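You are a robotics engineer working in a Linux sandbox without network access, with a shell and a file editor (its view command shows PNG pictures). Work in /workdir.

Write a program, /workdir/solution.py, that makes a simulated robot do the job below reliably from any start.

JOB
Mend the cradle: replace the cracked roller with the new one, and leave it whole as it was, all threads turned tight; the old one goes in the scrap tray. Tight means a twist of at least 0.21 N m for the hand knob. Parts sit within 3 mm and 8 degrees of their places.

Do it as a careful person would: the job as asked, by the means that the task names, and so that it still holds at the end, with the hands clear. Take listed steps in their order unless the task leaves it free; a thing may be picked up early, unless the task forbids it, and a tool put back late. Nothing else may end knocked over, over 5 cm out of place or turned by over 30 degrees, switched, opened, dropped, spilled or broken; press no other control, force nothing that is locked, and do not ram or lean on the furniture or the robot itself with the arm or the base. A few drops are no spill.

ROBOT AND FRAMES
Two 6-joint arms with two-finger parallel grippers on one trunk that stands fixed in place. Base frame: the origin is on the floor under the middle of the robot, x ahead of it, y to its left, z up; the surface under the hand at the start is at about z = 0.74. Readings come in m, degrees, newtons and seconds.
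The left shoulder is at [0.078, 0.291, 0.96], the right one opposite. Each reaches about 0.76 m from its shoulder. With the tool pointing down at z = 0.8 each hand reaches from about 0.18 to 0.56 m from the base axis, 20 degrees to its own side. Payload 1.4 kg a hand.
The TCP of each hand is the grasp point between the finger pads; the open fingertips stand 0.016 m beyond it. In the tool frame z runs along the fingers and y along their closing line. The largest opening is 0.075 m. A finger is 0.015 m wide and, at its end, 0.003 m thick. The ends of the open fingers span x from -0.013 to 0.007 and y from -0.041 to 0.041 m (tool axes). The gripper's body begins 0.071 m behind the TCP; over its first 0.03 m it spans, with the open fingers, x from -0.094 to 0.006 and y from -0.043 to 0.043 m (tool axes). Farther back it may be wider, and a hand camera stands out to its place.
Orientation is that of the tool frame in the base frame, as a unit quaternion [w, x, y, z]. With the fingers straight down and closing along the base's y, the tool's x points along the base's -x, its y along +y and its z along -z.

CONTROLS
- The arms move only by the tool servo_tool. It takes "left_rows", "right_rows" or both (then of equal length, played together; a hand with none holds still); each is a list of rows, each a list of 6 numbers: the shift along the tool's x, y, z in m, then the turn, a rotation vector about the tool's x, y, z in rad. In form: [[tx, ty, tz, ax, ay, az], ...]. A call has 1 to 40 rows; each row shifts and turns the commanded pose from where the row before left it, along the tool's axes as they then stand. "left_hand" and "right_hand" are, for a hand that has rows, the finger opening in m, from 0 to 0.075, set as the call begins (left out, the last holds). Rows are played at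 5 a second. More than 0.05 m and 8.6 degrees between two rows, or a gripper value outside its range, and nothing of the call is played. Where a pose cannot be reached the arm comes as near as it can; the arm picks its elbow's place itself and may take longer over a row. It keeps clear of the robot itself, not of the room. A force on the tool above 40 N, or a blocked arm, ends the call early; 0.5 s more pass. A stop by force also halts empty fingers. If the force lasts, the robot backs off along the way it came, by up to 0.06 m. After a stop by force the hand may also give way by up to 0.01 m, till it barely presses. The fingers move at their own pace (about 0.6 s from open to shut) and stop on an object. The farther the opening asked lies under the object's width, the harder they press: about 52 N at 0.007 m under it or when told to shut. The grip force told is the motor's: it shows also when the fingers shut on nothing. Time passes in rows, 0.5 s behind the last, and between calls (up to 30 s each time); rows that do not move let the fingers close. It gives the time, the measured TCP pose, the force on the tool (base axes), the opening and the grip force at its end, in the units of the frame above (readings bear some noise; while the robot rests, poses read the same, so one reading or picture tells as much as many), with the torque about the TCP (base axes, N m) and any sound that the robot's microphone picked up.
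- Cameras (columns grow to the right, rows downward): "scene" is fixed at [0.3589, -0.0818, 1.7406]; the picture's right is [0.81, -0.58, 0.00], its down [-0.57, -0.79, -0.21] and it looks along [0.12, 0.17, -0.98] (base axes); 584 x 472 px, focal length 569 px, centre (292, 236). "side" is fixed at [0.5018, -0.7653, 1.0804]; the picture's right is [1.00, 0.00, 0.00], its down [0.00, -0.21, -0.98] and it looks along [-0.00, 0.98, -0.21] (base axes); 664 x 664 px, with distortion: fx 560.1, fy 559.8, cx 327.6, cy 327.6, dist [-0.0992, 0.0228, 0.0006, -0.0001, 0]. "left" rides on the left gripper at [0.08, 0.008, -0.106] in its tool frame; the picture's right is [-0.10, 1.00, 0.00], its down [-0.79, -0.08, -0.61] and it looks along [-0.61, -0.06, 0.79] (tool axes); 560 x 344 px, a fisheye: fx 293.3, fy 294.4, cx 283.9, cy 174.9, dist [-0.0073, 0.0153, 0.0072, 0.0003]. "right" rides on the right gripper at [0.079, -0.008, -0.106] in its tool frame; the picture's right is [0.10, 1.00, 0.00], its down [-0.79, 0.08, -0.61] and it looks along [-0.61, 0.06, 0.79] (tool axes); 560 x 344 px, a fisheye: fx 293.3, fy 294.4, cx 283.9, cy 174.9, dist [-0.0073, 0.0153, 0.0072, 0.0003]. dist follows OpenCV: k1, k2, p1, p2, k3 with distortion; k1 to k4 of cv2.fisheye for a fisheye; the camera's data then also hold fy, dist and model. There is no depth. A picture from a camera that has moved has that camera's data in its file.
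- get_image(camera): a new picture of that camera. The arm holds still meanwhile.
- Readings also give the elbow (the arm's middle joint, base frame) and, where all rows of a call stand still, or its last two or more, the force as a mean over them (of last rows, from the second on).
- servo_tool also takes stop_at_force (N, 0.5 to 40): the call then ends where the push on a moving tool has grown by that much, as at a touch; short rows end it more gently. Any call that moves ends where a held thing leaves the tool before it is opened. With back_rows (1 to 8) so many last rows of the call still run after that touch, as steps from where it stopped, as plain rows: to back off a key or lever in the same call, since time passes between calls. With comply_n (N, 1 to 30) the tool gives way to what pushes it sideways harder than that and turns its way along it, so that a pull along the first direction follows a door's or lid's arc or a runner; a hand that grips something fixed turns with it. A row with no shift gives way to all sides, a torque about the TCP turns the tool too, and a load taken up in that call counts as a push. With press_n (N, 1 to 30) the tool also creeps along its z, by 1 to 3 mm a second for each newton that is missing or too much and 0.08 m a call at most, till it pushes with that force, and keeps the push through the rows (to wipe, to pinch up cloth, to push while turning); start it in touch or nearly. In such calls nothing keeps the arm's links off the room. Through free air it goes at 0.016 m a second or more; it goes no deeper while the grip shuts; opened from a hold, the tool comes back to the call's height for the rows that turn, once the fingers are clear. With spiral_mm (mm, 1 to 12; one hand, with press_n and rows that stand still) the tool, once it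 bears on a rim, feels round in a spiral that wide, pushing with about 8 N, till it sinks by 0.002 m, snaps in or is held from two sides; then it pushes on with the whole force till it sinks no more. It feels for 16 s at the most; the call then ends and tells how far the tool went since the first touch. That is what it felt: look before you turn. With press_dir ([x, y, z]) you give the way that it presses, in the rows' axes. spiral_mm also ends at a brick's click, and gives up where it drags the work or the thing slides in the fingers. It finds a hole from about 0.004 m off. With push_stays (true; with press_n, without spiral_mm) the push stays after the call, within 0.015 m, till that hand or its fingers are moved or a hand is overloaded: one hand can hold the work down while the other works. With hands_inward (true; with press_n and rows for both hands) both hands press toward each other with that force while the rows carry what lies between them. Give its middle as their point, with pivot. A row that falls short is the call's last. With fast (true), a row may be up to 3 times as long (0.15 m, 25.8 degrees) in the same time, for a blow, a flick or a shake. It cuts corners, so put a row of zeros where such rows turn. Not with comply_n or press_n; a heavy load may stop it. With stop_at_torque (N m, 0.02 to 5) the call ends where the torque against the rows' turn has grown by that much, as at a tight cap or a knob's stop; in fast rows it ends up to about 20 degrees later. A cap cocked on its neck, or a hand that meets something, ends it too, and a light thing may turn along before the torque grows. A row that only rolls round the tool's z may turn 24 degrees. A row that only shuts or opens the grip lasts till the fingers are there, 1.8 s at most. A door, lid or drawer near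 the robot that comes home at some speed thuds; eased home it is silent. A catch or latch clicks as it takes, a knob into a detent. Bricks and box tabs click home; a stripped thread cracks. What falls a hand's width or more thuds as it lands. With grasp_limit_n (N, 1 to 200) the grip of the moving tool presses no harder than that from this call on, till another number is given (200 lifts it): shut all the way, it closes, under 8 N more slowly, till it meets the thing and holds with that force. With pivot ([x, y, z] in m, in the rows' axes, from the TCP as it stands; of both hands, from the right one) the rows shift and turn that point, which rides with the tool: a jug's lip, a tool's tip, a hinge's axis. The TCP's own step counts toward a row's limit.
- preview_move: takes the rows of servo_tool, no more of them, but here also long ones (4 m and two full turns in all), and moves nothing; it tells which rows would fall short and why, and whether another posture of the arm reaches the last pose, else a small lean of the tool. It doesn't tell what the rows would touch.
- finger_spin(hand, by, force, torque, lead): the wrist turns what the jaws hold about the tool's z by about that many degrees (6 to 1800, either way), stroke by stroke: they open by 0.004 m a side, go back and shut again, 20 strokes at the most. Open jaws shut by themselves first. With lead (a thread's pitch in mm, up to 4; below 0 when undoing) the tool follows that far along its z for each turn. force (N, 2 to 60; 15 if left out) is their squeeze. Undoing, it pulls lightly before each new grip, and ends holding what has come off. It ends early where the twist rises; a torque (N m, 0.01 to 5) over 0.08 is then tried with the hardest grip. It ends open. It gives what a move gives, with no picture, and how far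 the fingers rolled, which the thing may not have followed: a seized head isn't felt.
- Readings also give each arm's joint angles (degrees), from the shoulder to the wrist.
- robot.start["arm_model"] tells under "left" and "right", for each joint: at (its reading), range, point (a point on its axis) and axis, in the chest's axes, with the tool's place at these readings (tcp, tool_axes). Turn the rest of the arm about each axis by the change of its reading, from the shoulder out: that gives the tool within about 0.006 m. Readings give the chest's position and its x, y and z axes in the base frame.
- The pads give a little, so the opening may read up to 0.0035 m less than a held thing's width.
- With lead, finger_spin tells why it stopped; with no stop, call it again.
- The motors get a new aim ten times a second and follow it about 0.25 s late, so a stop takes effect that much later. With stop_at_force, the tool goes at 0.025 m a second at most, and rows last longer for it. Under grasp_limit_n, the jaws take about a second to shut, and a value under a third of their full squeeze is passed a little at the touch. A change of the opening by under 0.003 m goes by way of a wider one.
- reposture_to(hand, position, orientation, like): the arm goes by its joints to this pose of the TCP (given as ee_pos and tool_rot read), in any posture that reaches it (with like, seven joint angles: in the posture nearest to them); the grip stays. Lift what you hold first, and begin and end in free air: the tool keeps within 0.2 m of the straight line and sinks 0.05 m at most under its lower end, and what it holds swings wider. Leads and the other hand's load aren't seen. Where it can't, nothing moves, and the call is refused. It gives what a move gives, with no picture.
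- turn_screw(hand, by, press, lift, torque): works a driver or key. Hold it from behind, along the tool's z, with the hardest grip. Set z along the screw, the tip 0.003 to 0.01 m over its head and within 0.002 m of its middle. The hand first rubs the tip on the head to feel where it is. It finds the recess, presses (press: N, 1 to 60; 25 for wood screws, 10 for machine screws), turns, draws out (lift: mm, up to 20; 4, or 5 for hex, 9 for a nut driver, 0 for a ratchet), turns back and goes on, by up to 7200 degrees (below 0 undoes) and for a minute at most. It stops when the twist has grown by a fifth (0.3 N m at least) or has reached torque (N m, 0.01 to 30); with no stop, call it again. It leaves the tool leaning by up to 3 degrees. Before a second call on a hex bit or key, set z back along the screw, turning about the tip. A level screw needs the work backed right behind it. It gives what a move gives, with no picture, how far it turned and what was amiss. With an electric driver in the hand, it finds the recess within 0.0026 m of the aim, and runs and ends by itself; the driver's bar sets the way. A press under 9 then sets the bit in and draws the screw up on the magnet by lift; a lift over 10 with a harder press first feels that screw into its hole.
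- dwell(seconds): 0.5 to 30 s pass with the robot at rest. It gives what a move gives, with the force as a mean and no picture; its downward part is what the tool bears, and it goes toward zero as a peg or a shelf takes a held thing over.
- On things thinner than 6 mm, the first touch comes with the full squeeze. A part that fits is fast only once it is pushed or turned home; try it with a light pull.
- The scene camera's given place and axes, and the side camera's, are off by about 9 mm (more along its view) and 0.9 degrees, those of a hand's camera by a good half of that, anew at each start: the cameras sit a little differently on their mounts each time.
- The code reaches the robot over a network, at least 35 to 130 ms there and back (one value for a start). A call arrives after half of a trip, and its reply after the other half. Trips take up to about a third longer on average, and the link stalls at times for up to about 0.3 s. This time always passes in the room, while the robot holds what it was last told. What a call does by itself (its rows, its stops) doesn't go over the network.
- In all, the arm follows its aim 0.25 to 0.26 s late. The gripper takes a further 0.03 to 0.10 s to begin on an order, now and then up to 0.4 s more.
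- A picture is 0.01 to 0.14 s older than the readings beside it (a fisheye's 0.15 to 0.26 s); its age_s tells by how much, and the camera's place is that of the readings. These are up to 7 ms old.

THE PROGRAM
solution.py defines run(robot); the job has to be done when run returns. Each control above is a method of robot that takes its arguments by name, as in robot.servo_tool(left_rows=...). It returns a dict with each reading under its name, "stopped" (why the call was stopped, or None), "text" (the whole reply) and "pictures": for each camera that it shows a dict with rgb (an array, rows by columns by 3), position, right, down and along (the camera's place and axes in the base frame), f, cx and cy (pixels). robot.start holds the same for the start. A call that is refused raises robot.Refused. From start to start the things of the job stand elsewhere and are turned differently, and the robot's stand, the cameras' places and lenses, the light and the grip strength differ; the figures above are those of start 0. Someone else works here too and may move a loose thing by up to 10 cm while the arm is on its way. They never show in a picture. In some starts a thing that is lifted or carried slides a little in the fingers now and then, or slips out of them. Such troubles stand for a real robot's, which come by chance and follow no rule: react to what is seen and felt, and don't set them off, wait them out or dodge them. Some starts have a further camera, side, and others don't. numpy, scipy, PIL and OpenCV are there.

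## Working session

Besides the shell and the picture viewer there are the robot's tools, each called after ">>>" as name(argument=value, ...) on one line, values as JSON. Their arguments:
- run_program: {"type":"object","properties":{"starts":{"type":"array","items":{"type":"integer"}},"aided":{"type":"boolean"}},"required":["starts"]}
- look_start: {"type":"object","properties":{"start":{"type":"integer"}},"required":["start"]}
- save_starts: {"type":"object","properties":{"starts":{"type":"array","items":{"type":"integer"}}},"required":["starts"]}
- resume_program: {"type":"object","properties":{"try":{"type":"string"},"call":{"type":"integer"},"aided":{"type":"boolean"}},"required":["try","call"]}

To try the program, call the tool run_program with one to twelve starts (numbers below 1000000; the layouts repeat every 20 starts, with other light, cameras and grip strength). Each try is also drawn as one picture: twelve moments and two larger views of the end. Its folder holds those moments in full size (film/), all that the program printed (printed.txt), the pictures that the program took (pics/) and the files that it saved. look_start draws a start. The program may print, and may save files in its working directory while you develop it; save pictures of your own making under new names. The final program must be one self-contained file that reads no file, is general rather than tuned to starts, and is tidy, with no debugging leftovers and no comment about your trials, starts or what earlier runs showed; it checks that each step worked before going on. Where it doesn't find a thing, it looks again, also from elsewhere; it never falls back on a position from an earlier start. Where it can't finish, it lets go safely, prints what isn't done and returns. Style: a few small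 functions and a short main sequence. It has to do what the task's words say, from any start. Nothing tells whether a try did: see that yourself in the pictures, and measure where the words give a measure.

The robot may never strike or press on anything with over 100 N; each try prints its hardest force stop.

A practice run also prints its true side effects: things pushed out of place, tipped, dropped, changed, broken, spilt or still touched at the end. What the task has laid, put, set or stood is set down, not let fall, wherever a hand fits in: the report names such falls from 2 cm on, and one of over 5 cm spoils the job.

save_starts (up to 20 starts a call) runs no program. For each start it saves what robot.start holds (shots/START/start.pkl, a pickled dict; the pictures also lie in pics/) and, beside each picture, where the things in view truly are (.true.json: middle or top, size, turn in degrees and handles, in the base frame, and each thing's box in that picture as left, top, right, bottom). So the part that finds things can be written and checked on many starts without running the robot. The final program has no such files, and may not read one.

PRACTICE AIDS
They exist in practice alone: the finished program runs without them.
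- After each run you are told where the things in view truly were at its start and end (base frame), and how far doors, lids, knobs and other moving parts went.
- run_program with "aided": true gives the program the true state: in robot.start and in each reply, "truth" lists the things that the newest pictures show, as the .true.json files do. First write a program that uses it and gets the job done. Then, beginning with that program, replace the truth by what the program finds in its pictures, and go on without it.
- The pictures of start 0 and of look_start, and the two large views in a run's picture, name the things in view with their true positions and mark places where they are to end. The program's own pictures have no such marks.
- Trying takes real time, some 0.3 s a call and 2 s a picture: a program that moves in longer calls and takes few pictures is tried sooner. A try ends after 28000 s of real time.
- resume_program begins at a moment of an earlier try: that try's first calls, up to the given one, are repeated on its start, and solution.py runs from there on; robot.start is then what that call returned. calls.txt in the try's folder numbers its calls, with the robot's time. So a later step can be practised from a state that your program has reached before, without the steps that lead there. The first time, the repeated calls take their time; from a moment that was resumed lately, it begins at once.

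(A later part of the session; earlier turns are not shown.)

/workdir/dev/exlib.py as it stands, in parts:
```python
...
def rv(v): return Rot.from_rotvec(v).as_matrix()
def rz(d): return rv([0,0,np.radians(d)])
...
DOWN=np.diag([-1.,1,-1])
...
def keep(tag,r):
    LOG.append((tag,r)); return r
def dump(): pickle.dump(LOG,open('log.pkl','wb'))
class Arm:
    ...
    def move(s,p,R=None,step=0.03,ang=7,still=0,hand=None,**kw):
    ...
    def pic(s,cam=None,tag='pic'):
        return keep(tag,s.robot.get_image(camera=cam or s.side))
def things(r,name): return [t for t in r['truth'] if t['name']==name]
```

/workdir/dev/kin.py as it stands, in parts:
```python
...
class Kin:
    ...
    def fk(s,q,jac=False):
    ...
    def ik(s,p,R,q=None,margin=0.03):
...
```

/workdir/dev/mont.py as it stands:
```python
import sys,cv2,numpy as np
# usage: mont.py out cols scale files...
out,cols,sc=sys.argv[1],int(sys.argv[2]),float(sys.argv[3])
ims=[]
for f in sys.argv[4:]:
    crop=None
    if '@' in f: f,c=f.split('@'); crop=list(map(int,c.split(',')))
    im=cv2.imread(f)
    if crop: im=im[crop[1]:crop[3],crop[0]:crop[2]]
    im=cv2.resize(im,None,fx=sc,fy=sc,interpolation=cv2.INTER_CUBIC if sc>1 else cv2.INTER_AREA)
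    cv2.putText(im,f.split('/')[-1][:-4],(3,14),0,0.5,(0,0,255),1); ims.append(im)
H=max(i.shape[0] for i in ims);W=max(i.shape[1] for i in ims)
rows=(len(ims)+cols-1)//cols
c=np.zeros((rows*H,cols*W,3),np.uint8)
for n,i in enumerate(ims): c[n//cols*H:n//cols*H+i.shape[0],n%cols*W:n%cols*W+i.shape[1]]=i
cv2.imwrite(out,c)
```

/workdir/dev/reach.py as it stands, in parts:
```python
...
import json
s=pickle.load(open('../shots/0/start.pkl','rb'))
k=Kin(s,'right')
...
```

>>> resume_program(try="runs/004_start6", call=110, aided=true)

```text
start 6: the program ran to its end; ended at 155 s after 18 calls; force stops 0; side effects: turn knob0 is still touched; picture: runs/005_start6/film.png
truly, at the start (base frame, m): roller cradle middle [0.428, -0.221, 0.775], turned -72.0 degrees; roller middle [0.41, -0.168, 0.782], turned -72.0 degrees; roller middle [0.329, -0.448, 0.764], turned 102.0 degrees; roller middle [0.445, -0.274, 0.782], turned -72.0 degrees; keeper frame middle [0.428, -0.221, 0.807], turned -72.0 degrees; hand knob middle [0.396, -0.124, 0.806], turned -72.0 degrees; hand knob middle [0.459, -0.318, 0.806], turned -72.0 degrees; cracked roller middle [0.428, -0.221, 0.782], turned -72.0 degrees; turn scrap top [0.307, 0.029, 0.744], turned -112.0 degrees; scrap tray middle [0.307, 0.029, 0.757], turned -112.0 degrees; spares tray middle [0.376, -0.648, 0.746], turned -103.0 degrees; roller leaflet middle [0.683, -0.301, 0.873], turned -87.0 degrees
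truly, at the end (base frame, m): roller cradle middle [0.428, -0.221, 0.775], turned -72.0 degrees; roller middle [0.41, -0.167, 0.782], turned -72.0 degrees; roller middle [0.329, -0.448, 0.764], turned 102.0 degrees; roller middle [0.445, -0.273, 0.782], turned -72.0 degrees; keeper frame middle [0.428, -0.221, 0.807], turned -72.0 degrees; hand knob middle [0.401, -0.123, 0.862], turned -4.0 degrees; hand knob middle [0.459, -0.318, 0.806], turned -72.0 degrees; cracked roller middle [0.427, -0.22, 0.782], turned -72.0 degrees; turn scrap top [0.307, 0.029, 0.744], turned -112.0 degrees; scrap tray middle [0.307, 0.029, 0.757], turned -112.0 degrees; roller leaflet middle [0.683, -0.301, 0.873], turned -87.0 degrees
turn       t=132.6 p=[ 0.3996 -0.1336  0.8175] dp=[  3.6  -9.6 -24.5] dR=[-2.6  0.1 -3.2] F=[1.9, -1.1, -8.9] T=[-0.1, -0.73, -0.06] w=0.0288 ff=44.6 stop=None
([0.396, -0.124, 0.812], -53.0, 0)
back       t=136.2 p=[ 0.3878 -0.1178  0.8153] dp=[-8.2  6.2 -6.7] dR=[0.7 1.5 6.5] F=[2.1, 1.5, -0.5] T=[-0.07, -0.06, 0.01] w=0.0449 ff=0.1 stop=None
turn       t=139.4 p=[ 0.3975 -0.124   0.8178] dp=[  1.5   0.  -24.2] dR=[-0.5  0.2 -2.7] F=[1.1, 2.0, -6.3] T=[0.13, -0.7, -0.07] w=0.0309 ff=53.1 stop=None
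([0.396, -0.124, 0.813], 108.0, 0)
back       t=142.8 p=[ 0.3875 -0.1191  0.8152] dp=[-8.5  4.9 -7.8] dR=[0.6 1.6 6.2] F=[3.2, 3.1, 1.2] T=[0.03, 0.02, 0.03] w=0.0444 ff=0.1 stop=None
turn       t=145.9 p=[ 0.3975 -0.1236  0.8185] dp=[  1.5   0.4 -24.5] dR=[-0.6  0.4 -2.4] F=[2.3, 2.5, -7.9] T=[-0.09, -0.4, -0.04] w=0.0302 ff=52.9 stop=None
([0.396, -0.124, 0.813], -89.0, 0)
back       t=149.6 p=[ 0.3897 -0.1183  0.8156] dp=[-6.3  5.7 -7.4] dR=[0.7 1.8 3.9] F=[2.9, 1.4, 1.7] T=[0.11, -0.03, 0.02] w=0.0451 ff=0.0 stop=None
turn       t=152.8 p=[ 0.3974 -0.1241  0.8293] dp=[  1.4  -0.1 -13.7] dR=[ 0.1  0.3 -2.1] F=[2.3, 1.1, -0.7] T=[0.02, -0.02, -0.03] w=0.0288 ff=47.5 stop=None
([0.396, -0.126, 0.826], 81.0, 2)
up         t=153.6 p=[ 0.3923 -0.1282  0.8437] dp=[ -3.7  -4.2 -19.3] dR=[-0.5  1.3 -1. ] F=[-0.4, -0.4, -1.6] T=[0.0, -0.02, -0.03] w=0.0288 ff=48.3 stop=None
([0.391, -0.129, 0.84], 83.0, 3)
[ 0.396 -0.124  0.863]
```

```bash
cd /workdir; P=runs/005_start6/pics; ls $P/*png;  python3 dev/mont.py v/a.png 2 3 $(for f in $(ls $P/0*_right.png | tail -n 3); do echo $f@170,40,430,240; done) $(ls $P/0*_side.png | tail -n 1)@200,230,460,430
```

```text
runs/005_start6/pics/132_right.png
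runs/005_start6/pics/147_right.png
runs/005_start6/pics/149_right.png
runs/005_start6/pics/151_right.png
runs/005_start6/pics/152_side.pngls: cannot access 'runs/005_start6/pics/0*_right.png': No such file or directory
ls: cannot access 'runs/005_start6/pics/0*_side.png': No such file or directory
[ WARN:0@0.007] global loadsave.cpp:275 findDecoder imread_(''): can't open/read file: check file path/integrity
Traceback (most recent call last):
  File "/workdir/dev/mont.py", line 9, in <module>
    if crop: im=im[crop[1]:crop[3],crop[0]:crop[2]]
                ~~^^^^^^^^^^^^^^^^^^^^^^^^^^^^^^^^^
TypeError: 'NoneType' object is not subscriptable
```

View /workdir/v/a.png

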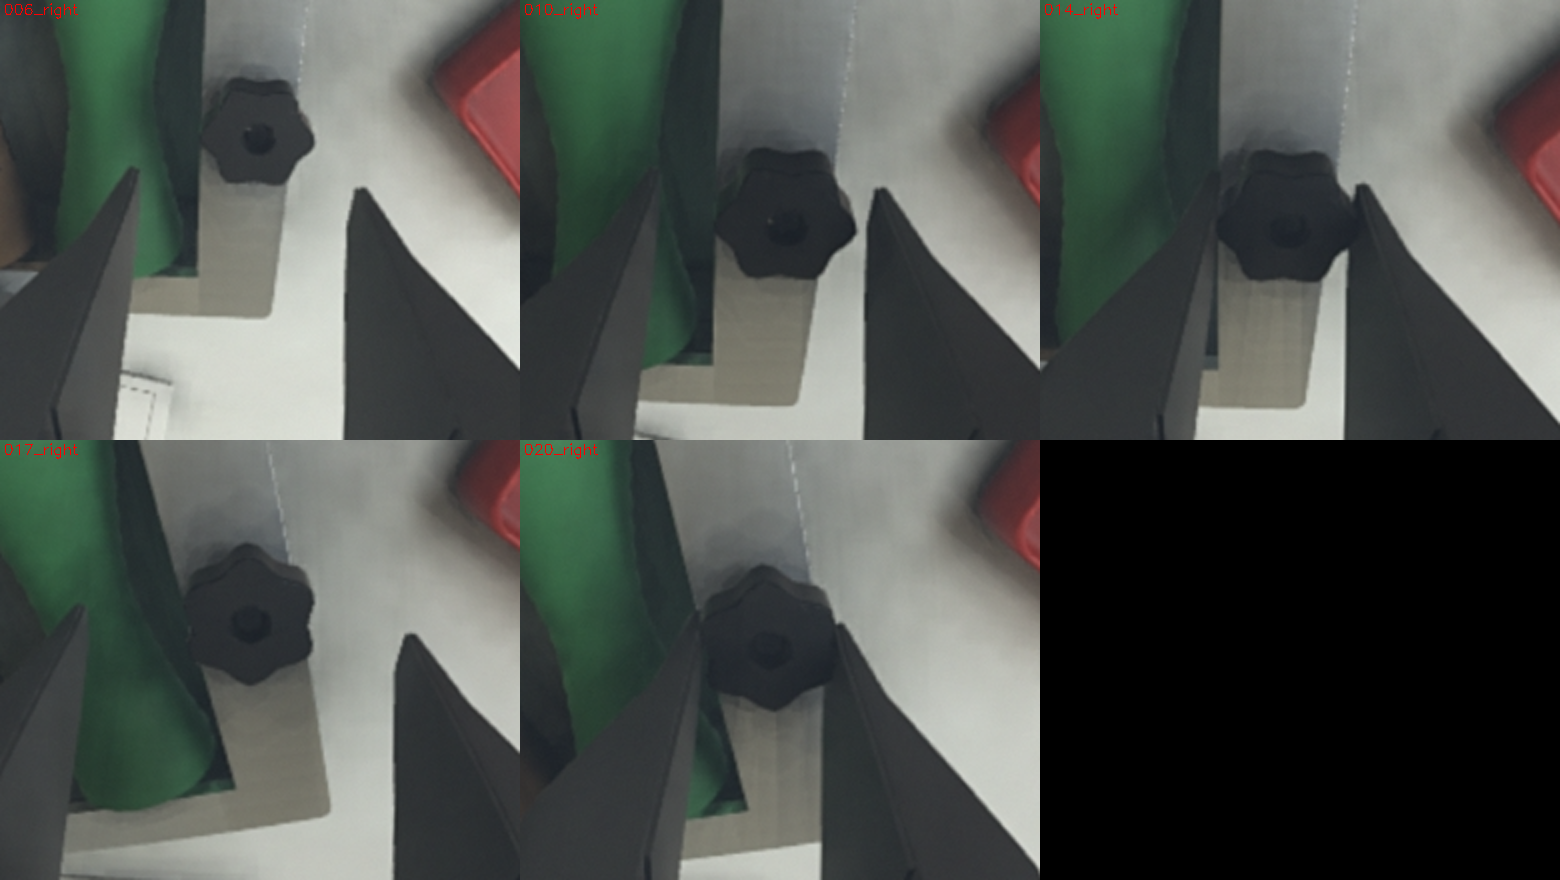

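```bash
cd /workdir; P=runs/005_start6/pics; python3 dev/mont.py v/a.png 2 2.5 $P/{147,149,151}_right.png@170,40,430,240 $P/152_side.png@200,230,460,430
```

```text
(no output)
```

View /workdir/v/a.png

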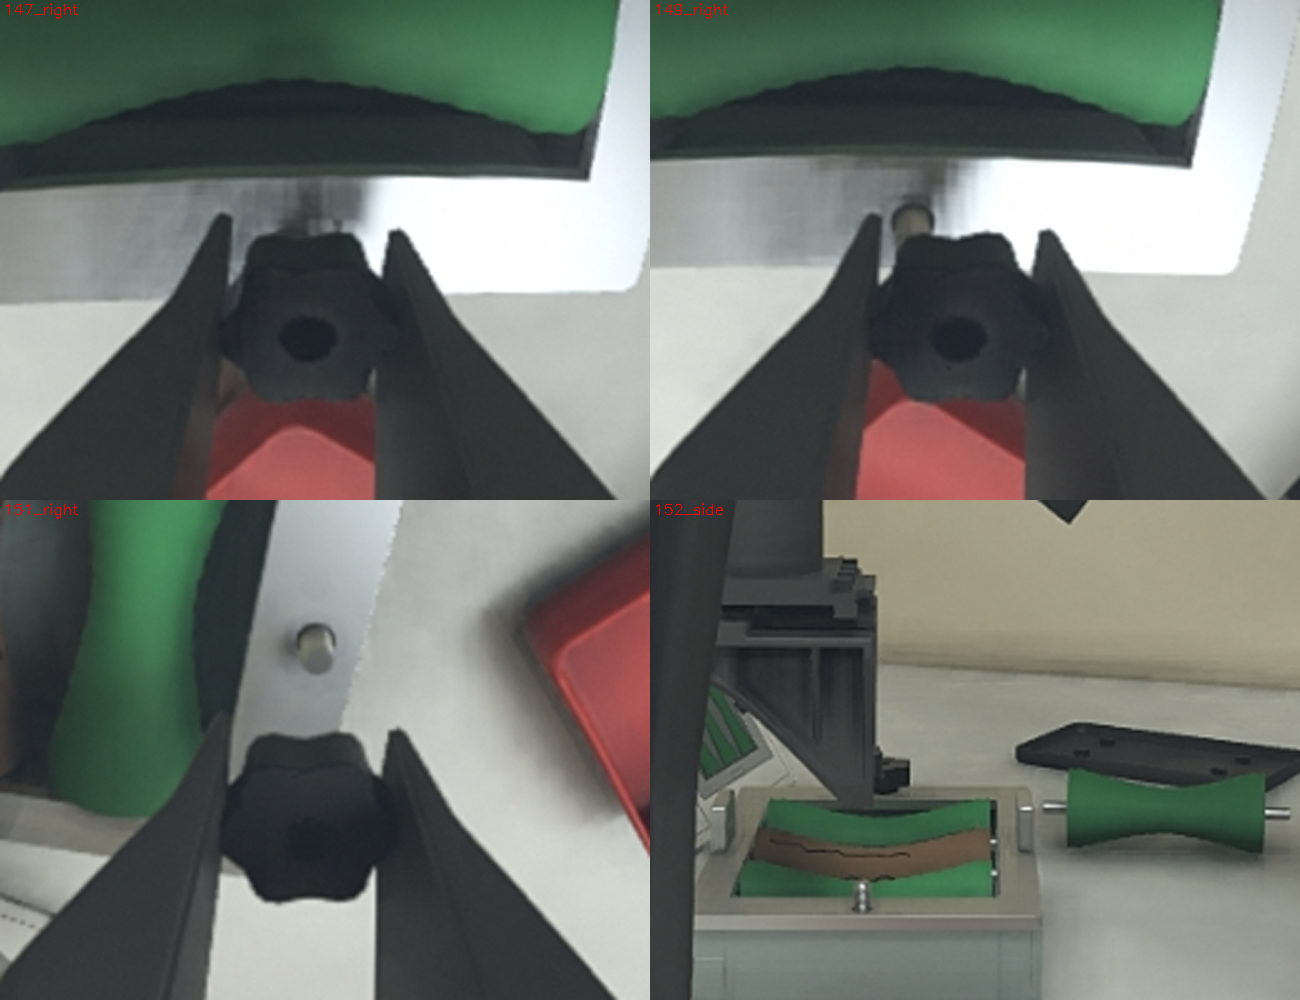

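```bash
cd /workdir; cat > dev/ex5.py <<'EOF'
def run(robot):
    keep('start',robot.start)
    rng=np.random.default_rng(1)
    D=[]
    arms={s:Arm(robot,s) for s in('left','right')}
    K={s:Kin(robot.start,s) for s in arms}
    c=things(robot.start,'roller cradle')[0]; yaw=c['yaw']; c=np.array(c['centre'])
    def park(s):
        g=1 if s=='left' else -1
        a=arms[s]; a.move([a.cp[0],a.cp[1],1.02],DOWN); a.move([0.28,g*0.3,1.02],DOWN); a.move([0.18,g*0.49,1.02],rz(g*58)@DOWN)
    park('left'); park('right'); arms['left'].pic('scene')
    for s,a in arms.items():
        g=1 if s=='left' else -1; k=K[s]
        d=c[:2]-[0.06,g*0.3]; r=np.linalg.norm(d); az=np.degrees(np.arctan2(d[1],d[0]))
        if r>0.6: continue
        a.move([0.28,g*0.3,1.02],DOWN)
        for n,(back,h,tilt,dy) in enumerate([(0.03,0.16,20,0),(0.05,0.12,20,40),(0.05,0.12,20,-40),(0.0,0.09,30,0),(0.08,0.10,10,0)]):
            p=c+[-back*d[0]/r,-back*d[1]/r,h]
            while True:
                R=rz(az)@rv([0,-np.radians(tilt),0])@rz(dy)@DOWN
                q,e=k.ik(p,R)
                if e<1e-3 and q[2]>np.radians(28): break
                tilt+=3
            a.move(p,R,still=3); a.pic()
            if n in(0,4):
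                for i in range(14):
                    q=q+np.radians(rng.choice([-1,1],6)*rng.uniform(0.3,3,6)*[.6,.6,.6,1,1,1]) if i%2==0 else q
                    q[2]=max(q[2],np.radians(26))
                    pp,RR=k.fk(q)
                    if pp[2]<0.86: q=k.ik(p,R)[0]; pp,RR=k.fk(q)
                    a.move(pp,RR,still=2*(i%2))
                    qq=k.ik(a.p,a.R,q.copy())[0]
                    D.append((s,n,i,q.copy(),qq,a.r[s+'_wrist_force'],a.r[s+'_wrist_torque'],a.r['time_s']))
                a.pic()
        a.move([0.28,g*0.3,1.02],DOWN); park(s)
    pickle.dump(D,open('fr.pkl','wb'))
    dump()
EOF
cat dev/kin.py dev/exlib.py dev/ex5.py > solution.py
```

```text
(no output)
```

>>> run_program(starts=[0,2,15], aided=true)

```text
start 0: the program ran to its end; ended at 114 s after 97 calls; force stops 0; side effects: none; picture: runs/006_start0/film.png
truly, at the start (base frame, m): roller cradle middle [0.475, 0.062, 0.775], turned -28.0 degrees; roller middle [0.426, 0.088, 0.782], turned -28.0 degrees; roller middle [0.745, -0.065, 0.764], turned -24.0 degrees; roller middle [0.524, 0.035, 0.782], turned -28.0 degrees; keeper frame middle [0.475, 0.062, 0.807], turned -28.0 degrees; hand knob middle [0.385, 0.11, 0.806], turned -28.0 degrees; hand knob middle [0.565, 0.013, 0.806], turned -28.0 degrees; cracked roller middle [0.475, 0.062, 0.782], turned -28.0 degrees; turn scrap top [0.322, 0.246, 0.744], turned -60.0 degrees; scrap tray middle [0.322, 0.246, 0.757], turned -60.0 degrees
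truly, at the end (base frame, m): roller cradle middle [0.475, 0.062, 0.775], turned -28.0 degrees; roller middle [0.426, 0.088, 0.782], turned -28.0 degrees; roller middle [0.745, -0.065, 0.764], turned -24.0 degrees; roller middle [0.524, 0.035, 0.782], turned -28.0 degrees; keeper frame middle [0.475, 0.062, 0.807], turned -28.0 degrees; hand knob middle [0.385, 0.11, 0.806], turned -28.0 degrees; hand knob middle [0.565, 0.013, 0.806], turned -28.0 degrees; cracked roller middle [0.475, 0.062, 0.782], turned -28.0 degrees; turn scrap top [0.322, 0.246, 0.744], turned -60.0 degrees; scrap tray middle [0.322, 0.246, 0.757], turned -60.0 degrees

start 2: the program ran to its end; ended at 111 s after 97 calls; force stops 0; side effects: none; picture: runs/006_start2/film.png
truly, at the start (base frame, m): roller cradle middle [0.443, -0.042, 0.775], turned -1.0 degrees; roller middle [0.387, -0.041, 0.782], turned -1.0 degrees; roller middle [0.742, -0.207, 0.767], turned -145.0 degrees; roller middle [0.499, -0.043, 0.782], turned -1.0 degrees; keeper frame middle [0.443, -0.042, 0.807], turned -1.0 degrees; hand knob middle [0.341, -0.04, 0.806], turned -1.0 degrees; hand knob middle [0.545, -0.044, 0.806], turned -1.0 degrees; cracked roller middle [0.443, -0.042, 0.782], turned -1.0 degrees; turn scrap top [0.301, 0.195, 0.744], turned -51.0 degrees; scrap tray middle [0.301, 0.195, 0.757], turned -51.0 degrees; roller leaflet middle [0.674, 0.199, 0.873], turned -34.0 degrees
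truly, at the end (base frame, m): roller cradle middle [0.443, -0.042, 0.775], turned -1.0 degrees; roller middle [0.387, -0.041, 0.782], turned -1.0 degrees; roller middle [0.742, -0.207, 0.767], turned -145.0 degrees; roller middle [0.499, -0.043, 0.782], turned -1.0 degrees; keeper frame middle [0.443, -0.042, 0.807], turned -1.0 degrees; hand knob middle [0.341, -0.04, 0.806], turned -1.0 degrees; hand knob middle [0.545, -0.044, 0.806], turned -1.0 degrees; cracked roller middle [0.443, -0.042, 0.782], turned -1.0 degrees; turn scrap top [0.301, 0.195, 0.744], turned -51.0 degrees; scrap tray middle [0.301, 0.195, 0.757], turned -51.0 degrees

start 15: the program ran to its end; ended at 113 s after 97 calls; force stops 0; side effects: none; picture: runs/006_start15/film.png
truly, at the start (base frame, m): roller cradle middle [0.438, -0.057, 0.775], turned -60.0 degrees; roller middle [0.41, -0.008, 0.782], turned -60.0 degrees; roller middle [0.56, -0.209, 0.767], turned -65.0 degrees; roller middle [0.466, -0.105, 0.782], turned -60.0 degrees; keeper frame middle [0.438, -0.057, 0.807], turned -60.0 degrees; hand knob middle [0.388, 0.032, 0.806], turned -60.0 degrees; hand knob middle [0.488, -0.145, 0.806], turned -60.0 degrees; cracked roller middle [0.438, -0.057, 0.782], turned -60.0 degrees; turn scrap top [0.331, 0.179, 0.744], turned -31.0 degrees; scrap tray middle [0.331, 0.179, 0.757], turned -31.0 degrees; spares tray middle [0.636, -0.158, 0.746], turned -52.0 degrees; roller leaflet middle [0.642, 0.236, 0.873], turned -39.0 degrees
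truly, at the end (base frame, m): roller cradle middle [0.438, -0.057, 0.775], turned -60.0 degrees; roller middle [0.41, -0.008, 0.782], turned -60.0 degrees; roller middle [0.56, -0.209, 0.767], turned -65.0 degrees; roller middle [0.466, -0.105, 0.782], turned -60.0 degrees; keeper frame middle [0.438, -0.057, 0.807], turned -60.0 degrees; hand knob middle [0.388, 0.032, 0.806], turned -60.0 degrees; hand knob middle [0.488, -0.145, 0.806], turned -60.0 degrees; cracked roller middle [0.438, -0.057, 0.782], turned -60.0 degrees; turn scrap top [0.331, 0.179, 0.744], turned -31.0 degrees; scrap tray middle [0.331, 0.179, 0.757], turned -31.0 degrees
```

```bash
cd /workdir; ls -la --time-style=full-iso runs/00[678]*/log.pkl; python3 -c "
import pickle,numpy as np,glob
np.set_printoptions(precision=2,suppress=True,linewidth=200)
for f in sorted(glob.glob('runs/00[678]*/fr.pkl')):
    D=pickle.load(open(f,'rb'))
    for s in('left','right'):
        X=[d for d in D if d[0]==s]
        if not X: continue
        for n in (0,4):
          Y=[d for d in X if d[1]==n]
          for par in (0,1):
            E=np.degrees([d[3]-d[4] for d in Y[par::2]])
            print(f[5:16],s,n,par,'max',E.max(0),'min',E.min(0))
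D=pickle.load(open(sorted(glob.glob('runs/006*/fr.pkl'))[0],'rb'))
for a,b in zip(D[:14],D[1:15]): print(np.degrees(b[3]-a[3]),np.degrees(b[4]-a[4]),np.degrees(b[3]-b[4]))
"
```

```text
-rw-r--r-- 1 agent agent 12548321 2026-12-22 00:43:45.689170519 +0000 runs/006_start0/log.pkl
-rw-r--r-- 1 agent agent 12560984 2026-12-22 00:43:45.781170523 +0000 runs/006_start15/log.pkl
-rw-r--r-- 1 agent agent 12555939 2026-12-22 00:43:46.833170561 +0000 runs/006_start2/log.pkl
006_start0/ left 0 0 max [0.6  1.54 1.25 1.92 0.31 1.3 ] min [-0.61 -2.19 -0.6  -1.87 -1.56 -0.93]
006_start0/ left 0 1 max [0.49 1.44 1.37 1.73 0.24 1.15] min [-0.41 -1.82 -0.52 -1.83 -1.34 -0.7 ]
006_start0/ left 4 0 max [0.55 1.61 1.45 2.09 1.45 1.14] min [-0.53 -0.62 -1.41 -1.51 -1.54 -1.06]
006_start0/ left 4 1 max [0.4  1.58 1.32 1.54 1.12 1.09] min [-0.52 -0.52 -1.31 -1.29 -1.52 -0.8 ]
006_start0/ right 0 0 max [0.45 1.8  0.2  1.72 1.32 1.19] min [-0.05  0.13 -0.85 -1.43 -1.06 -1.15]
006_start0/ right 0 1 max [ 0.44  2.05 -0.04  2.02  0.76  0.68] min [-0.09  0.23 -1.18 -1.23 -0.93 -0.67]
006_start0/ right 4 0 max [ 0.5   2.   -0.02  1.96  0.97  0.83] min [-0.64 -1.58 -2.71 -1.66 -1.15 -1.33]
006_start0/ right 4 1 max [ 0.39  1.84 -0.07  1.55  0.75  0.66] min [-0.48 -1.51 -2.49 -1.55 -1.   -1.01]
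006_start15 left 0 0 max [0.45 1.34 1.64 1.03 0.61 1.27] min [-0.49 -2.49 -0.36 -2.31 -1.51 -0.9 ]
006_start15 left 0 1 max [0.41 1.39 1.77 0.96 0.6  0.79] min [-0.33 -2.34 -0.51 -2.06 -1.19 -0.78]
006_start15 left 4 0 max [0.2  1.81 0.01 1.38 1.23 0.58] min [-0.66 -0.31 -1.96 -1.39 -1.31 -0.97]
006_start15 left 4 1 max [0.16 1.77 0.14 1.32 0.92 0.54] min [-0.63 -0.27 -1.99 -1.25 -1.29 -0.78]
006_start15 right 0 0 max [0.24 1.46 1.24 1.97 1.55 0.9 ] min [-0.45  0.23 -1.52 -1.31 -1.28 -1.26]
006_start15 right 0 1 max [0.23 1.46 1.14 1.84 1.2  0.57] min [-0.45  0.26 -1.6  -1.25 -1.25 -1.25]
006_start15 right 4 0 max [0.38 1.31 0.73 1.37 1.23 0.85] min [-0.4  -1.51 -1.83 -1.73 -1.39 -1.19]
006_start15 right 4 1 max [0.38 1.27 0.71 1.3  1.12 0.63] min [-0.4  -1.49 -1.37 -1.5  -1.14 -0.82]
006_start2/ left 0 0 max [0.43 1.75 1.53 1.84 0.48 1.08] min [-0.69 -1.82 -0.79 -1.82 -1.32 -0.94]
006_start2/ left 0 1 max [0.41 1.59 1.33 1.62 0.36 0.92] min [-0.59 -1.82 -0.58 -1.48 -0.92 -0.66]
006_start2/ left 4 0 max [0.36 1.84 1.03 1.48 1.17 0.93] min [-0.61 -0.58 -1.43 -1.61 -1.27 -0.93]
006_start2/ left 4 1 max [0.36 1.57 0.75 0.96 0.76 0.76] min [-0.57 -0.54 -1.34 -1.47 -1.11 -0.68]
006_start2/ right 0 0 max [0.46 1.47 1.55 1.31 1.26 1.01] min [-0.17  0.23 -1.52 -1.8  -1.17 -1.39]
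006_start2/ right 0 1 max [0.4  1.31 1.36 0.59 0.91 0.61] min [-0.14  0.26 -1.2  -1.88 -1.02 -1.02]
006_start2/ right 4 0 max [0.53 1.2  0.31 1.42 0.92 1.24] min [-0.66 -2.05 -1.91 -1.46 -1.36 -1.27]
006_start2/ right 4 1 max [0.51 1.08 0.2  1.48 0.77 0.99] min [-0.57 -1.88 -1.86 -1.13 -1.14 -0.91]
[0. 0. 0. 0. 0. 0.] [-0.03  0.1  -0.08  0.09 -0.05 -0.13] [-0.26  1.44 -0.52  1.35 -0.59 -0.62]
[-0.71 -1.46  0.67  1.52  0.66  1.39] [-0.65 -0.13  0.06  0.95  0.19  0.16] [-0.33  0.11  0.09  1.92 -0.12  0.61]
[0. 0. 0. 0. 0. 0.] [-0.03 -0.06  0.12  0.2   0.05 -0.01] [-0.3   0.17 -0.03  1.73 -0.17  0.62]
[ 0.63 -0.97  1.77 -2.9  -2.26  1.76] [ 0.22  0.01  1.59 -0.14 -1.08  1.38] [ 0.11 -0.81  0.15 -1.03 -1.35  1.01]
[0. 0. 0. 0. 0. 0.] [ 0.03  0.08 -0.13  0.12 -0.12  0.16] [ 0.09 -0.89  0.28 -1.15 -1.23  0.85]
[ 1.02 -0.37  1.19 -2.4  -1.96  2.78] [ 0.5   0.    0.22 -1.67 -1.62  2.37] [ 0.6  -1.26  1.25 -1.87 -1.56  1.26]
[0. 0. 0. 0. 0. 0.] [ 0.16  0.05 -0.12 -0.04 -0.23  0.56] [ 0.44 -1.32  1.37 -1.83 -1.34  0.7 ]
[-0.28 -1.22  1.56  1.9   1.   -2.57] [-0.11 -0.35  2.42 -0.07  0.03 -0.94] [ 0.27 -2.19  0.51  0.14 -0.36 -0.93]
[0. 0. 0. 0. 0. 0.] [ 0.03 -0.46  0.23 -0.11  0.06 -0.22] [ 0.25 -1.73  0.27  0.25 -0.42 -0.7 ]
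[0.42 1.51 1.29 2.43 0.82 2.47] [0.12 0.22 0.81 1.11 0.08 0.46] [ 0.54 -0.44  0.75  1.56  0.31  1.3 ]
[0. 0. 0. 0. 0. 0.] [ 0.05 -0.09  0.39 -0.07  0.07  0.15] [ 0.49 -0.36  0.36  1.63  0.24  1.15]
[-1.58 -1.6  -0.94 -1.04 -0.32  2.04] [-0.47 -0.09 -0.17  0.14 -0.02  2.25] [-0.61 -1.86 -0.42  0.45 -0.06  0.95]
[0. 0. 0. 0. 0. 0.] [-0.2  -0.05 -0.03  0.05 -0.1   0.29] [-0.41 -1.82 -0.38  0.4   0.04  0.66]
[ 1.69  4.92  4.7  -2.02  4.16 -7.69] [ 1.81  1.5   5.73 -3.72  3.75 -6.22] [-0.53  1.61 -1.41  2.09  0.46 -0.8 ]
```

```bash
cd /workdir; python3 dev/mont.py v/a.png 3 1 $(ls runs/006_start0/pics/*_left.png | sed -n '2p;4p;5p;6p') $(ls runs/006_start2/pics/*_right.png | sed -n '2p;4p;5p;6p') $(ls runs/006_start15/pics/*_left.png | sed -n '2p;4p;5p;6p'); python3 dev/mont.py v/b.png 3 1 $(for s in 0 2 15; do ls runs/006_start$s/pics/*_scene.png | tail -1; done)
```

```text
(no output)
```

View /workdir/v/a.png

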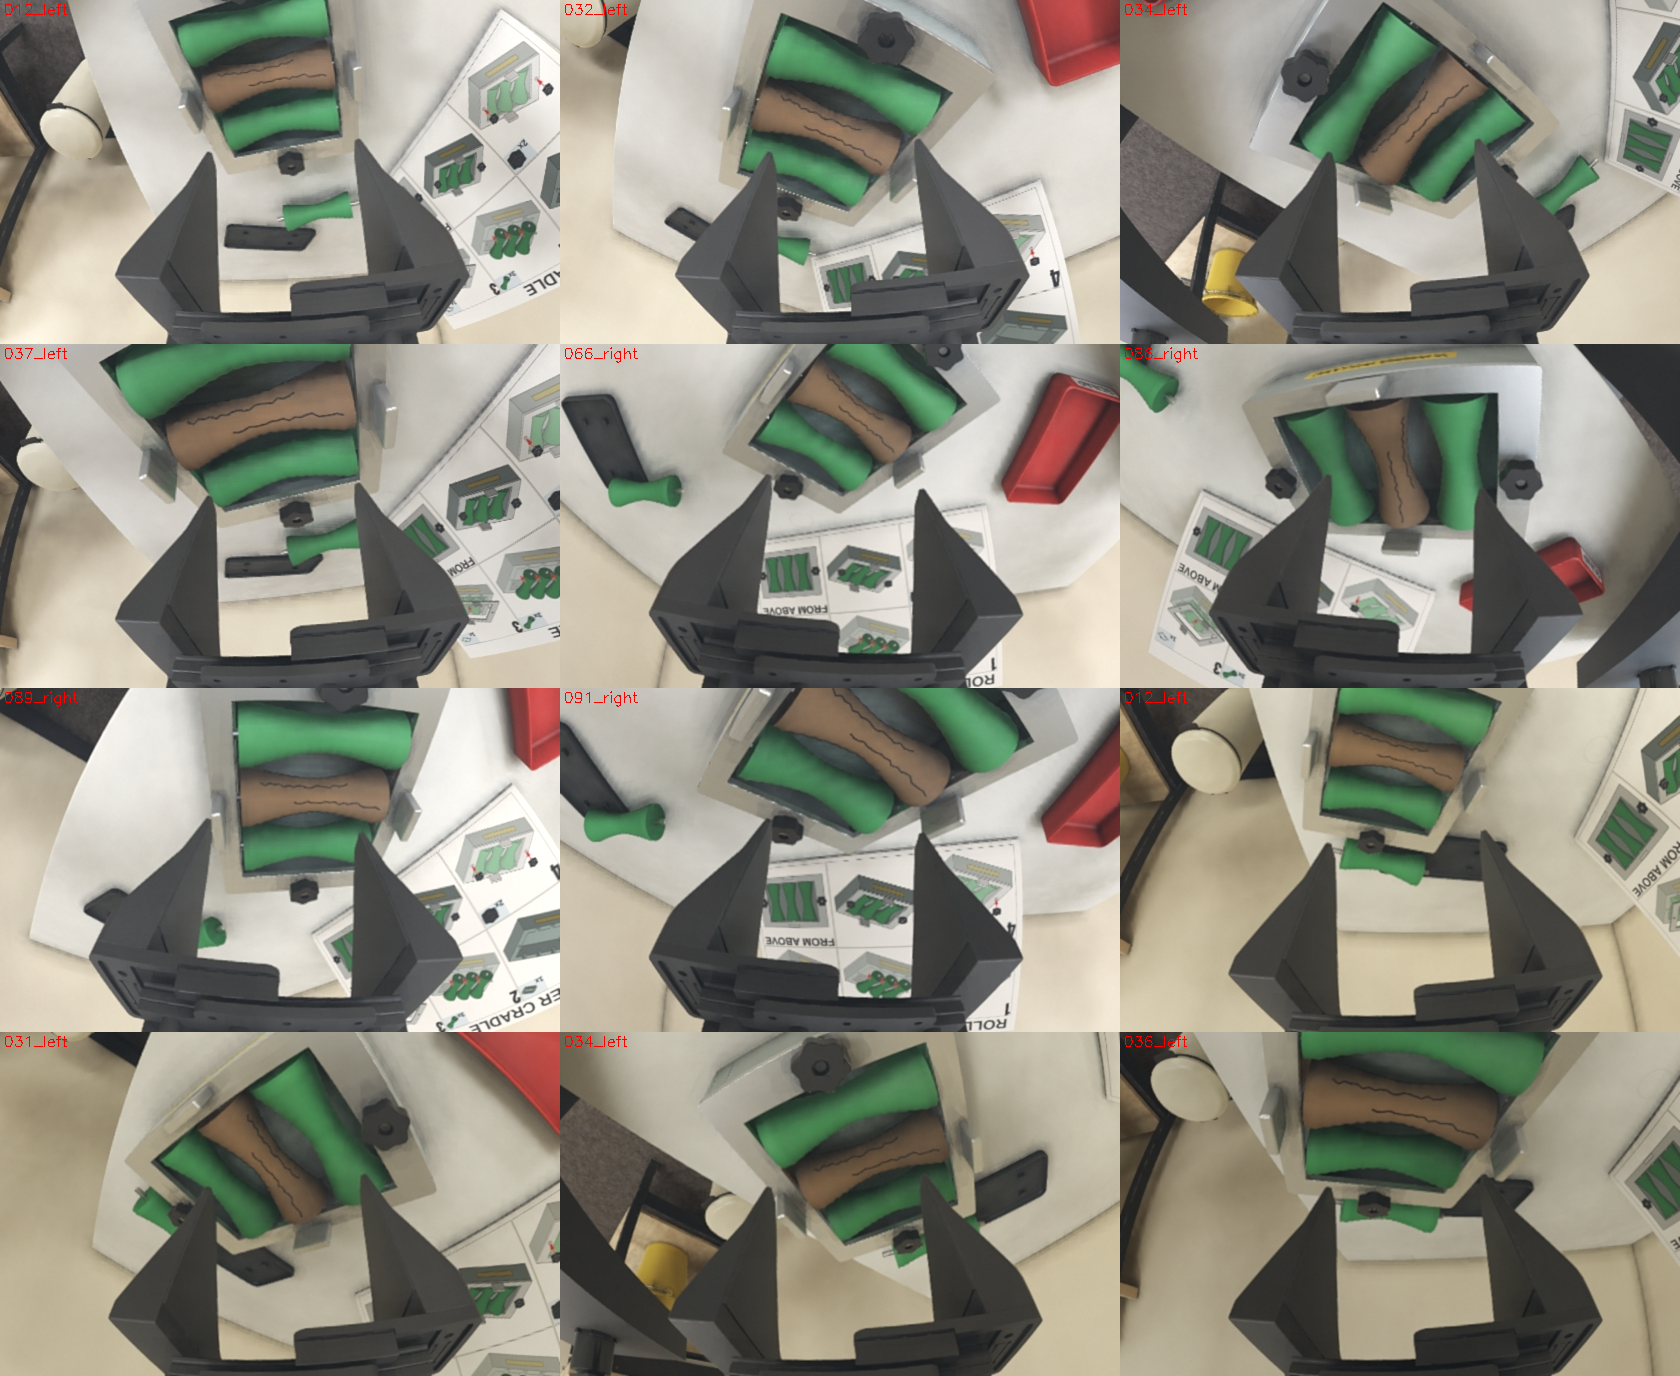

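View /workdir/v/b.png

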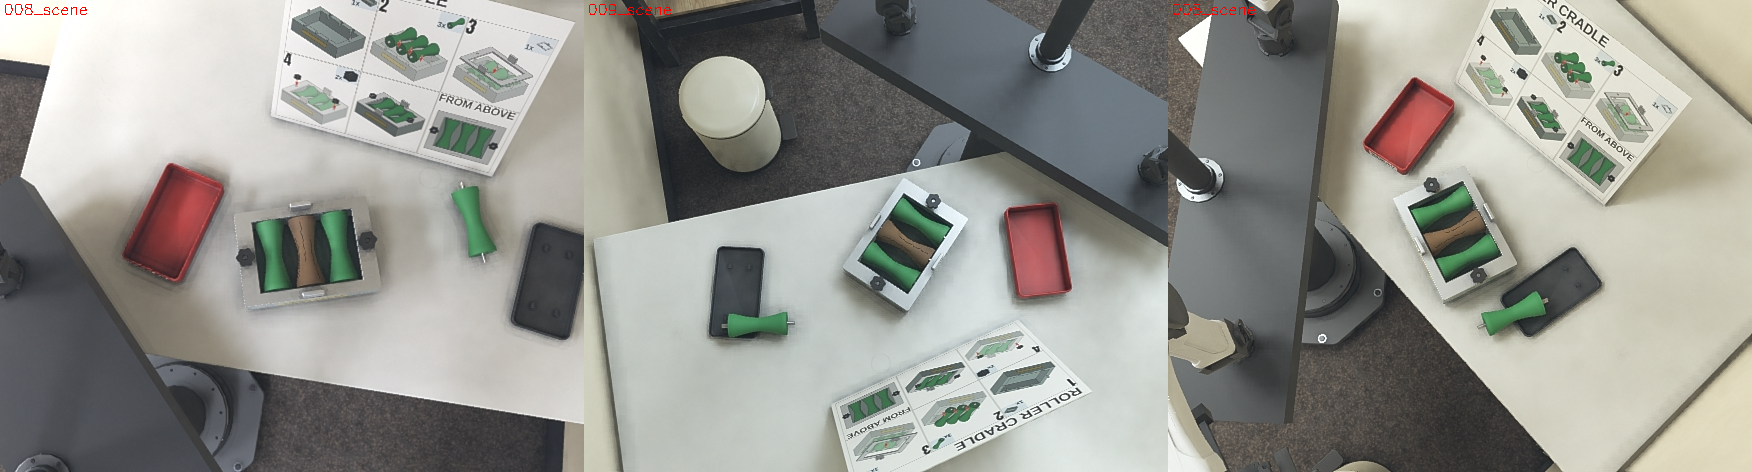

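```bash
cd /workdir/dev; cat > reach2.py <<'EOF'
from kin import *
import json
from exlib import rz
s=pickle.load(open('../shots/0/start.pkl','rb'))
k=Kin(s,'right')
for r in (0.22,0.3,0.4,0.46,0.5,0.53,0.56,0.58,0.6,0.62):
    out=[]
    for tilt in (0,10,20,25,30,35,40,45):
        ok=[];q=None
        for yaw in range(-130,131,5):
            R=rz(yaw)@rv([0,-np.radians(tilt),0])@DOWN
            q,e=k.ik(np.array([0.06+r,-0.3,0.82])-R[:,2]*0.009,R,None if not ok or ok[-1]!=yaw-5 else q,margin=0.1)
            if e<5e-4 and q[2]>np.radians(28): ok.append(yaw)
        seg=np.split(ok,np.where(np.diff(ok)>5)[0]+1) if ok else []
        out.append(f"{tilt}:"+','.join(f'{x[0]}..{x[-1]}' for x in seg))
    print(r,' '.join(out))
# stiffness
import glob
X=[];Y=[]
for f in glob.glob('../runs/006*/fr.pkl'):
    st=pickle.load(open(f.replace('fr.pkl','log.pkl'),'rb'))[0][1]
    K={s:Kin(st,s) for s in('left','right')}
    for d in pickle.load(open(f,'rb')):
        Jm=K[d[0]].fk(d[4],True)[2]; X.append(d[3]-d[4]); Y.append(-Jm.T@np.r_[d[5],d[6]])
X=np.array(X);Y=np.array(Y)
for j in range(6):
    c=np.polyfit(X[:,j],Y[:,j],1); print(j,c,np.degrees(np.std(Y[:,j]-np.polyval(c,X[:,j]))/abs(c[0])))
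EOF
python3 reach2.py
```

```text
0.22 0:-120..120 10:-115..115 20:-105..105 25:-100..100 30:-95..95 35:-90..90 40:-85..-10,10..85 45:-80..-30,30..80
0.3 0:-120..120 10:-110..110 20:-105..105 25:-100..100 30:-100..100 35:-95..95 40:-90..90 45:-85..85
0.4 0:-115..115 10:-110..110 20:-105..105 25:-105..105 30:-100..100 35:-95..95 40:-95..95 45:-90..90
0.46 0:-115..115 10:-110..110 20:-105..105 25:-105..105 30:-100..100 35:-100..100 40:-95..95 45:-95..95
0.5 0:-115..-65,65..115 10:-110..110 20:-100..100 25:-95..95 30:-90..90 35:-90..90 40:-85..85 45:-85..85
0.53 0:-115..-105,105..115 10: 20:-75..75 25:-75..75 30:-80..80 35:-80..80 40:-80..80 45:-80..80
0.56 0: 10: 20:-25..25 25:-50..50 30:-60..60 35:-65..65 40:-65..65 45:-70..70
0.58 0: 10: 20: 25:-25..25 30:-45..45 35:-55..55 40:-60..60 45:-60..60
0.6 0: 10: 20: 25: 30:-25..25 35:-40..40 40:-50..50 45:-55..55
0.62 0: 10: 20: 25: 30: 35:-25..25 40:-40..40 45:-45..45
0 [18.4697 -0.0025] 0.6920543044231274
1 [-5.9008 -0.0619] 4.7146564398588575
2 [38.1283  0.0362] 0.9156606410536824
3 [-0.9126 -0.113 ] 44.56051721350727
4 [3.9063 0.0065] 1.3631275548570414
5 [2.2504 0.0015] 0.8239756634693488
```

```bash
cd /workdir/dev; cat > head.py <<'EOF'
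import cv2
import numpy as np
from scipy import ndimage
from scipy.spatial.transform import Rotation

EOF
cat > geo.py <<'EOF'

# ------------------------------------------------------------------ poses

def pose(xyz=(0, 0, 0), turn=(0, 0, 0)):
    """4x4 pose from a place and a rotation vector."""
    T = np.eye(4)
    T[:3, :3] = cv2.Rodrigues(np.array(turn, float))[0]
    T[:3, 3] = xyz
    return T


def shift(x=0.0, y=0.0, z=0.0):
    return pose((x, y, z))


def yawed(degrees):
    return pose(turn=(0, 0, np.radians(degrees)))


def inverse(T):
    return np.linalg.inv(T)


def rotvec(T):
    return Rotation.from_matrix(T[:3, :3]).as_rotvec()


def apply(T, points):
    return np.asarray(points) @ T[:3, :3].T + T[:3, 3]


def heading(vector):
    return np.degrees(np.arctan2(vector[1], vector[0]))


def unit(v):
    return v / np.maximum(np.linalg.norm(v, axis=-1, keepdims=True), 1e-12)

EOF
cat > v0.py <<'EOF'
exec(open('/workdir/dev/head.py').read()); exec(open('/workdir/dev/geo.py').read())
import pickle,glob
np.set_printoptions(precision=4,suppress=True,linewidth=200)
class View:
    def __init__(s,pic):
        s.rgb=pic['rgb'].astype(np.float32); s.pic=pic
        s.T=np.eye(4); s.T[:3,:3]=Rotation.from_matrix(np.c_[pic['right'],pic['down'],pic['along']]).as_matrix(); s.T[:3,3]=pic['position']
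        s.f=np.array([pic['f'],pic.get('fy',pic['f'])]); s.c=np.array([pic['cx'],pic['cy']]); s.k=pic.get('dist'); s.model=pic.get('model')
    def px(s,P):
        r=np.hypot(P[...,0],P[...,1])[...,None]+1e-12
        if s.model=='fisheye':
            t=np.arctan2(r,P[...,2:]); d=t*np.polyval(np.r_[s.k[::-1],1],t*t)
        elif s.model=='radial':
            t=r/P[...,2:]; d=t*(1+s.k[0]*t*t+s.k[1]*t**4)
        else: d=r/P[...,2:]
        return P[...,:2]/r*d*s.f+s.c
    def ortho(s,T,xr,yr,res=0.0004):
        x=np.arange(*xr,res);y=np.arange(*yr,res)[::-1]
        X,Y=np.meshgrid(x,y); uv=s.px(apply(inverse(s.T)@T,np.dstack([X,Y,0*X]))).astype(np.float32)
        return cv2.remap(s.rgb,uv[...,0],uv[...,1],cv2.INTER_CUBIC)
def truth_pose(t): return shift(*t['centre'])@yawed(t['yaw'])
EOF
python3 - <<'EOF'
exec(open('/workdir/dev/v0.py').read())
L=pickle.load(open('../runs/006_start0/log.pkl','rb'))
r=[r for t,r in L if t=='pic'][0]
v=View(r['pictures']['scene'])
T=shift(0.475,0.062,0.798)@yawed(-28)
im=v.ortho(T,(-0.15,0.15),(-0.11,0.11),0.00025).clip(0,255).astype(np.uint8)[...,::-1].copy()
for i in range(0,im.shape[1],40): cv2.line(im,(i,0),(i,8 if i%200 else 20),(0,0,255),1)
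for i in range(0,im.shape[0],40): cv2.line(im,(0,i),(8 if i%200 else 20,i),(0,0,255),1)
cv2.imwrite('../v/a.png',im)
EOF
```

```text
(no output)
```

View /workdir/v/a.png

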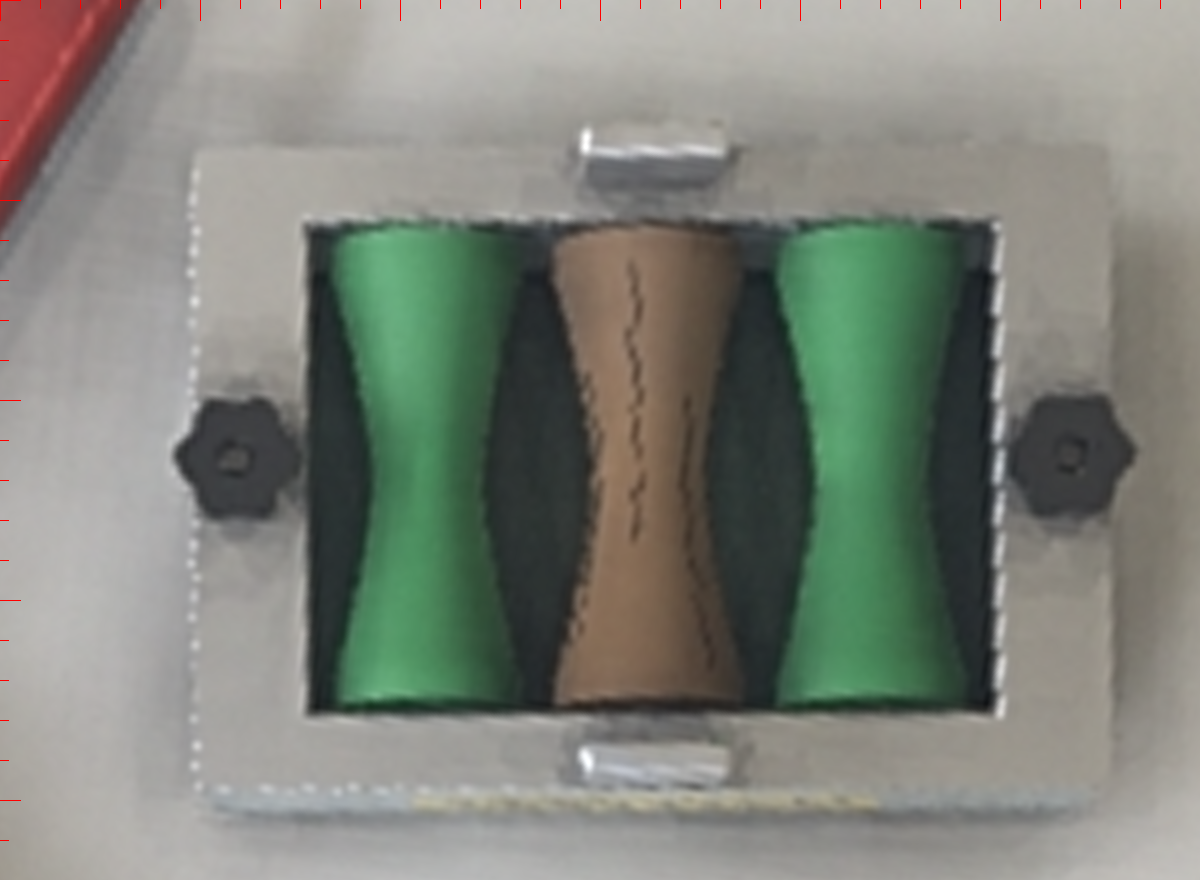

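```bash
cd /workdir/dev; python3 - <<'EOF'
import cv2,numpy as np,glob
ims=[]
for f in ['../runs/002_start6/pics/026_right.png','../runs/002_start6/pics/031_right.png']:
    im=cv2.imread(f)[110:344,60:510]
    im=(255*(im/255.)**0.6).astype(np.uint8)
    im=cv2.resize(im,None,fx=3,fy=3,interpolation=cv2.INTER_CUBIC)
    for x in range(60,510,20): cv2.putText(im,str(x),((x-60)*3,10),0,.35,(0,0,255),1); cv2.line(im,((x-60)*3+1,12),((x-60)*3+1,20),(0,0,255),1)
    for y in range(120,344,20): cv2.putText(im,str(y),(10,(y-110)*3+4),0,.35,(0,0,255),1); cv2.line(im,(0,(y-110)*3+1),(8,(y-110)*3+1),(0,0,255),1)
    ims.append(im)
cv2.imwrite('../v/a.png',np.vstack(ims))
EOF
```

```text
(no output)
```

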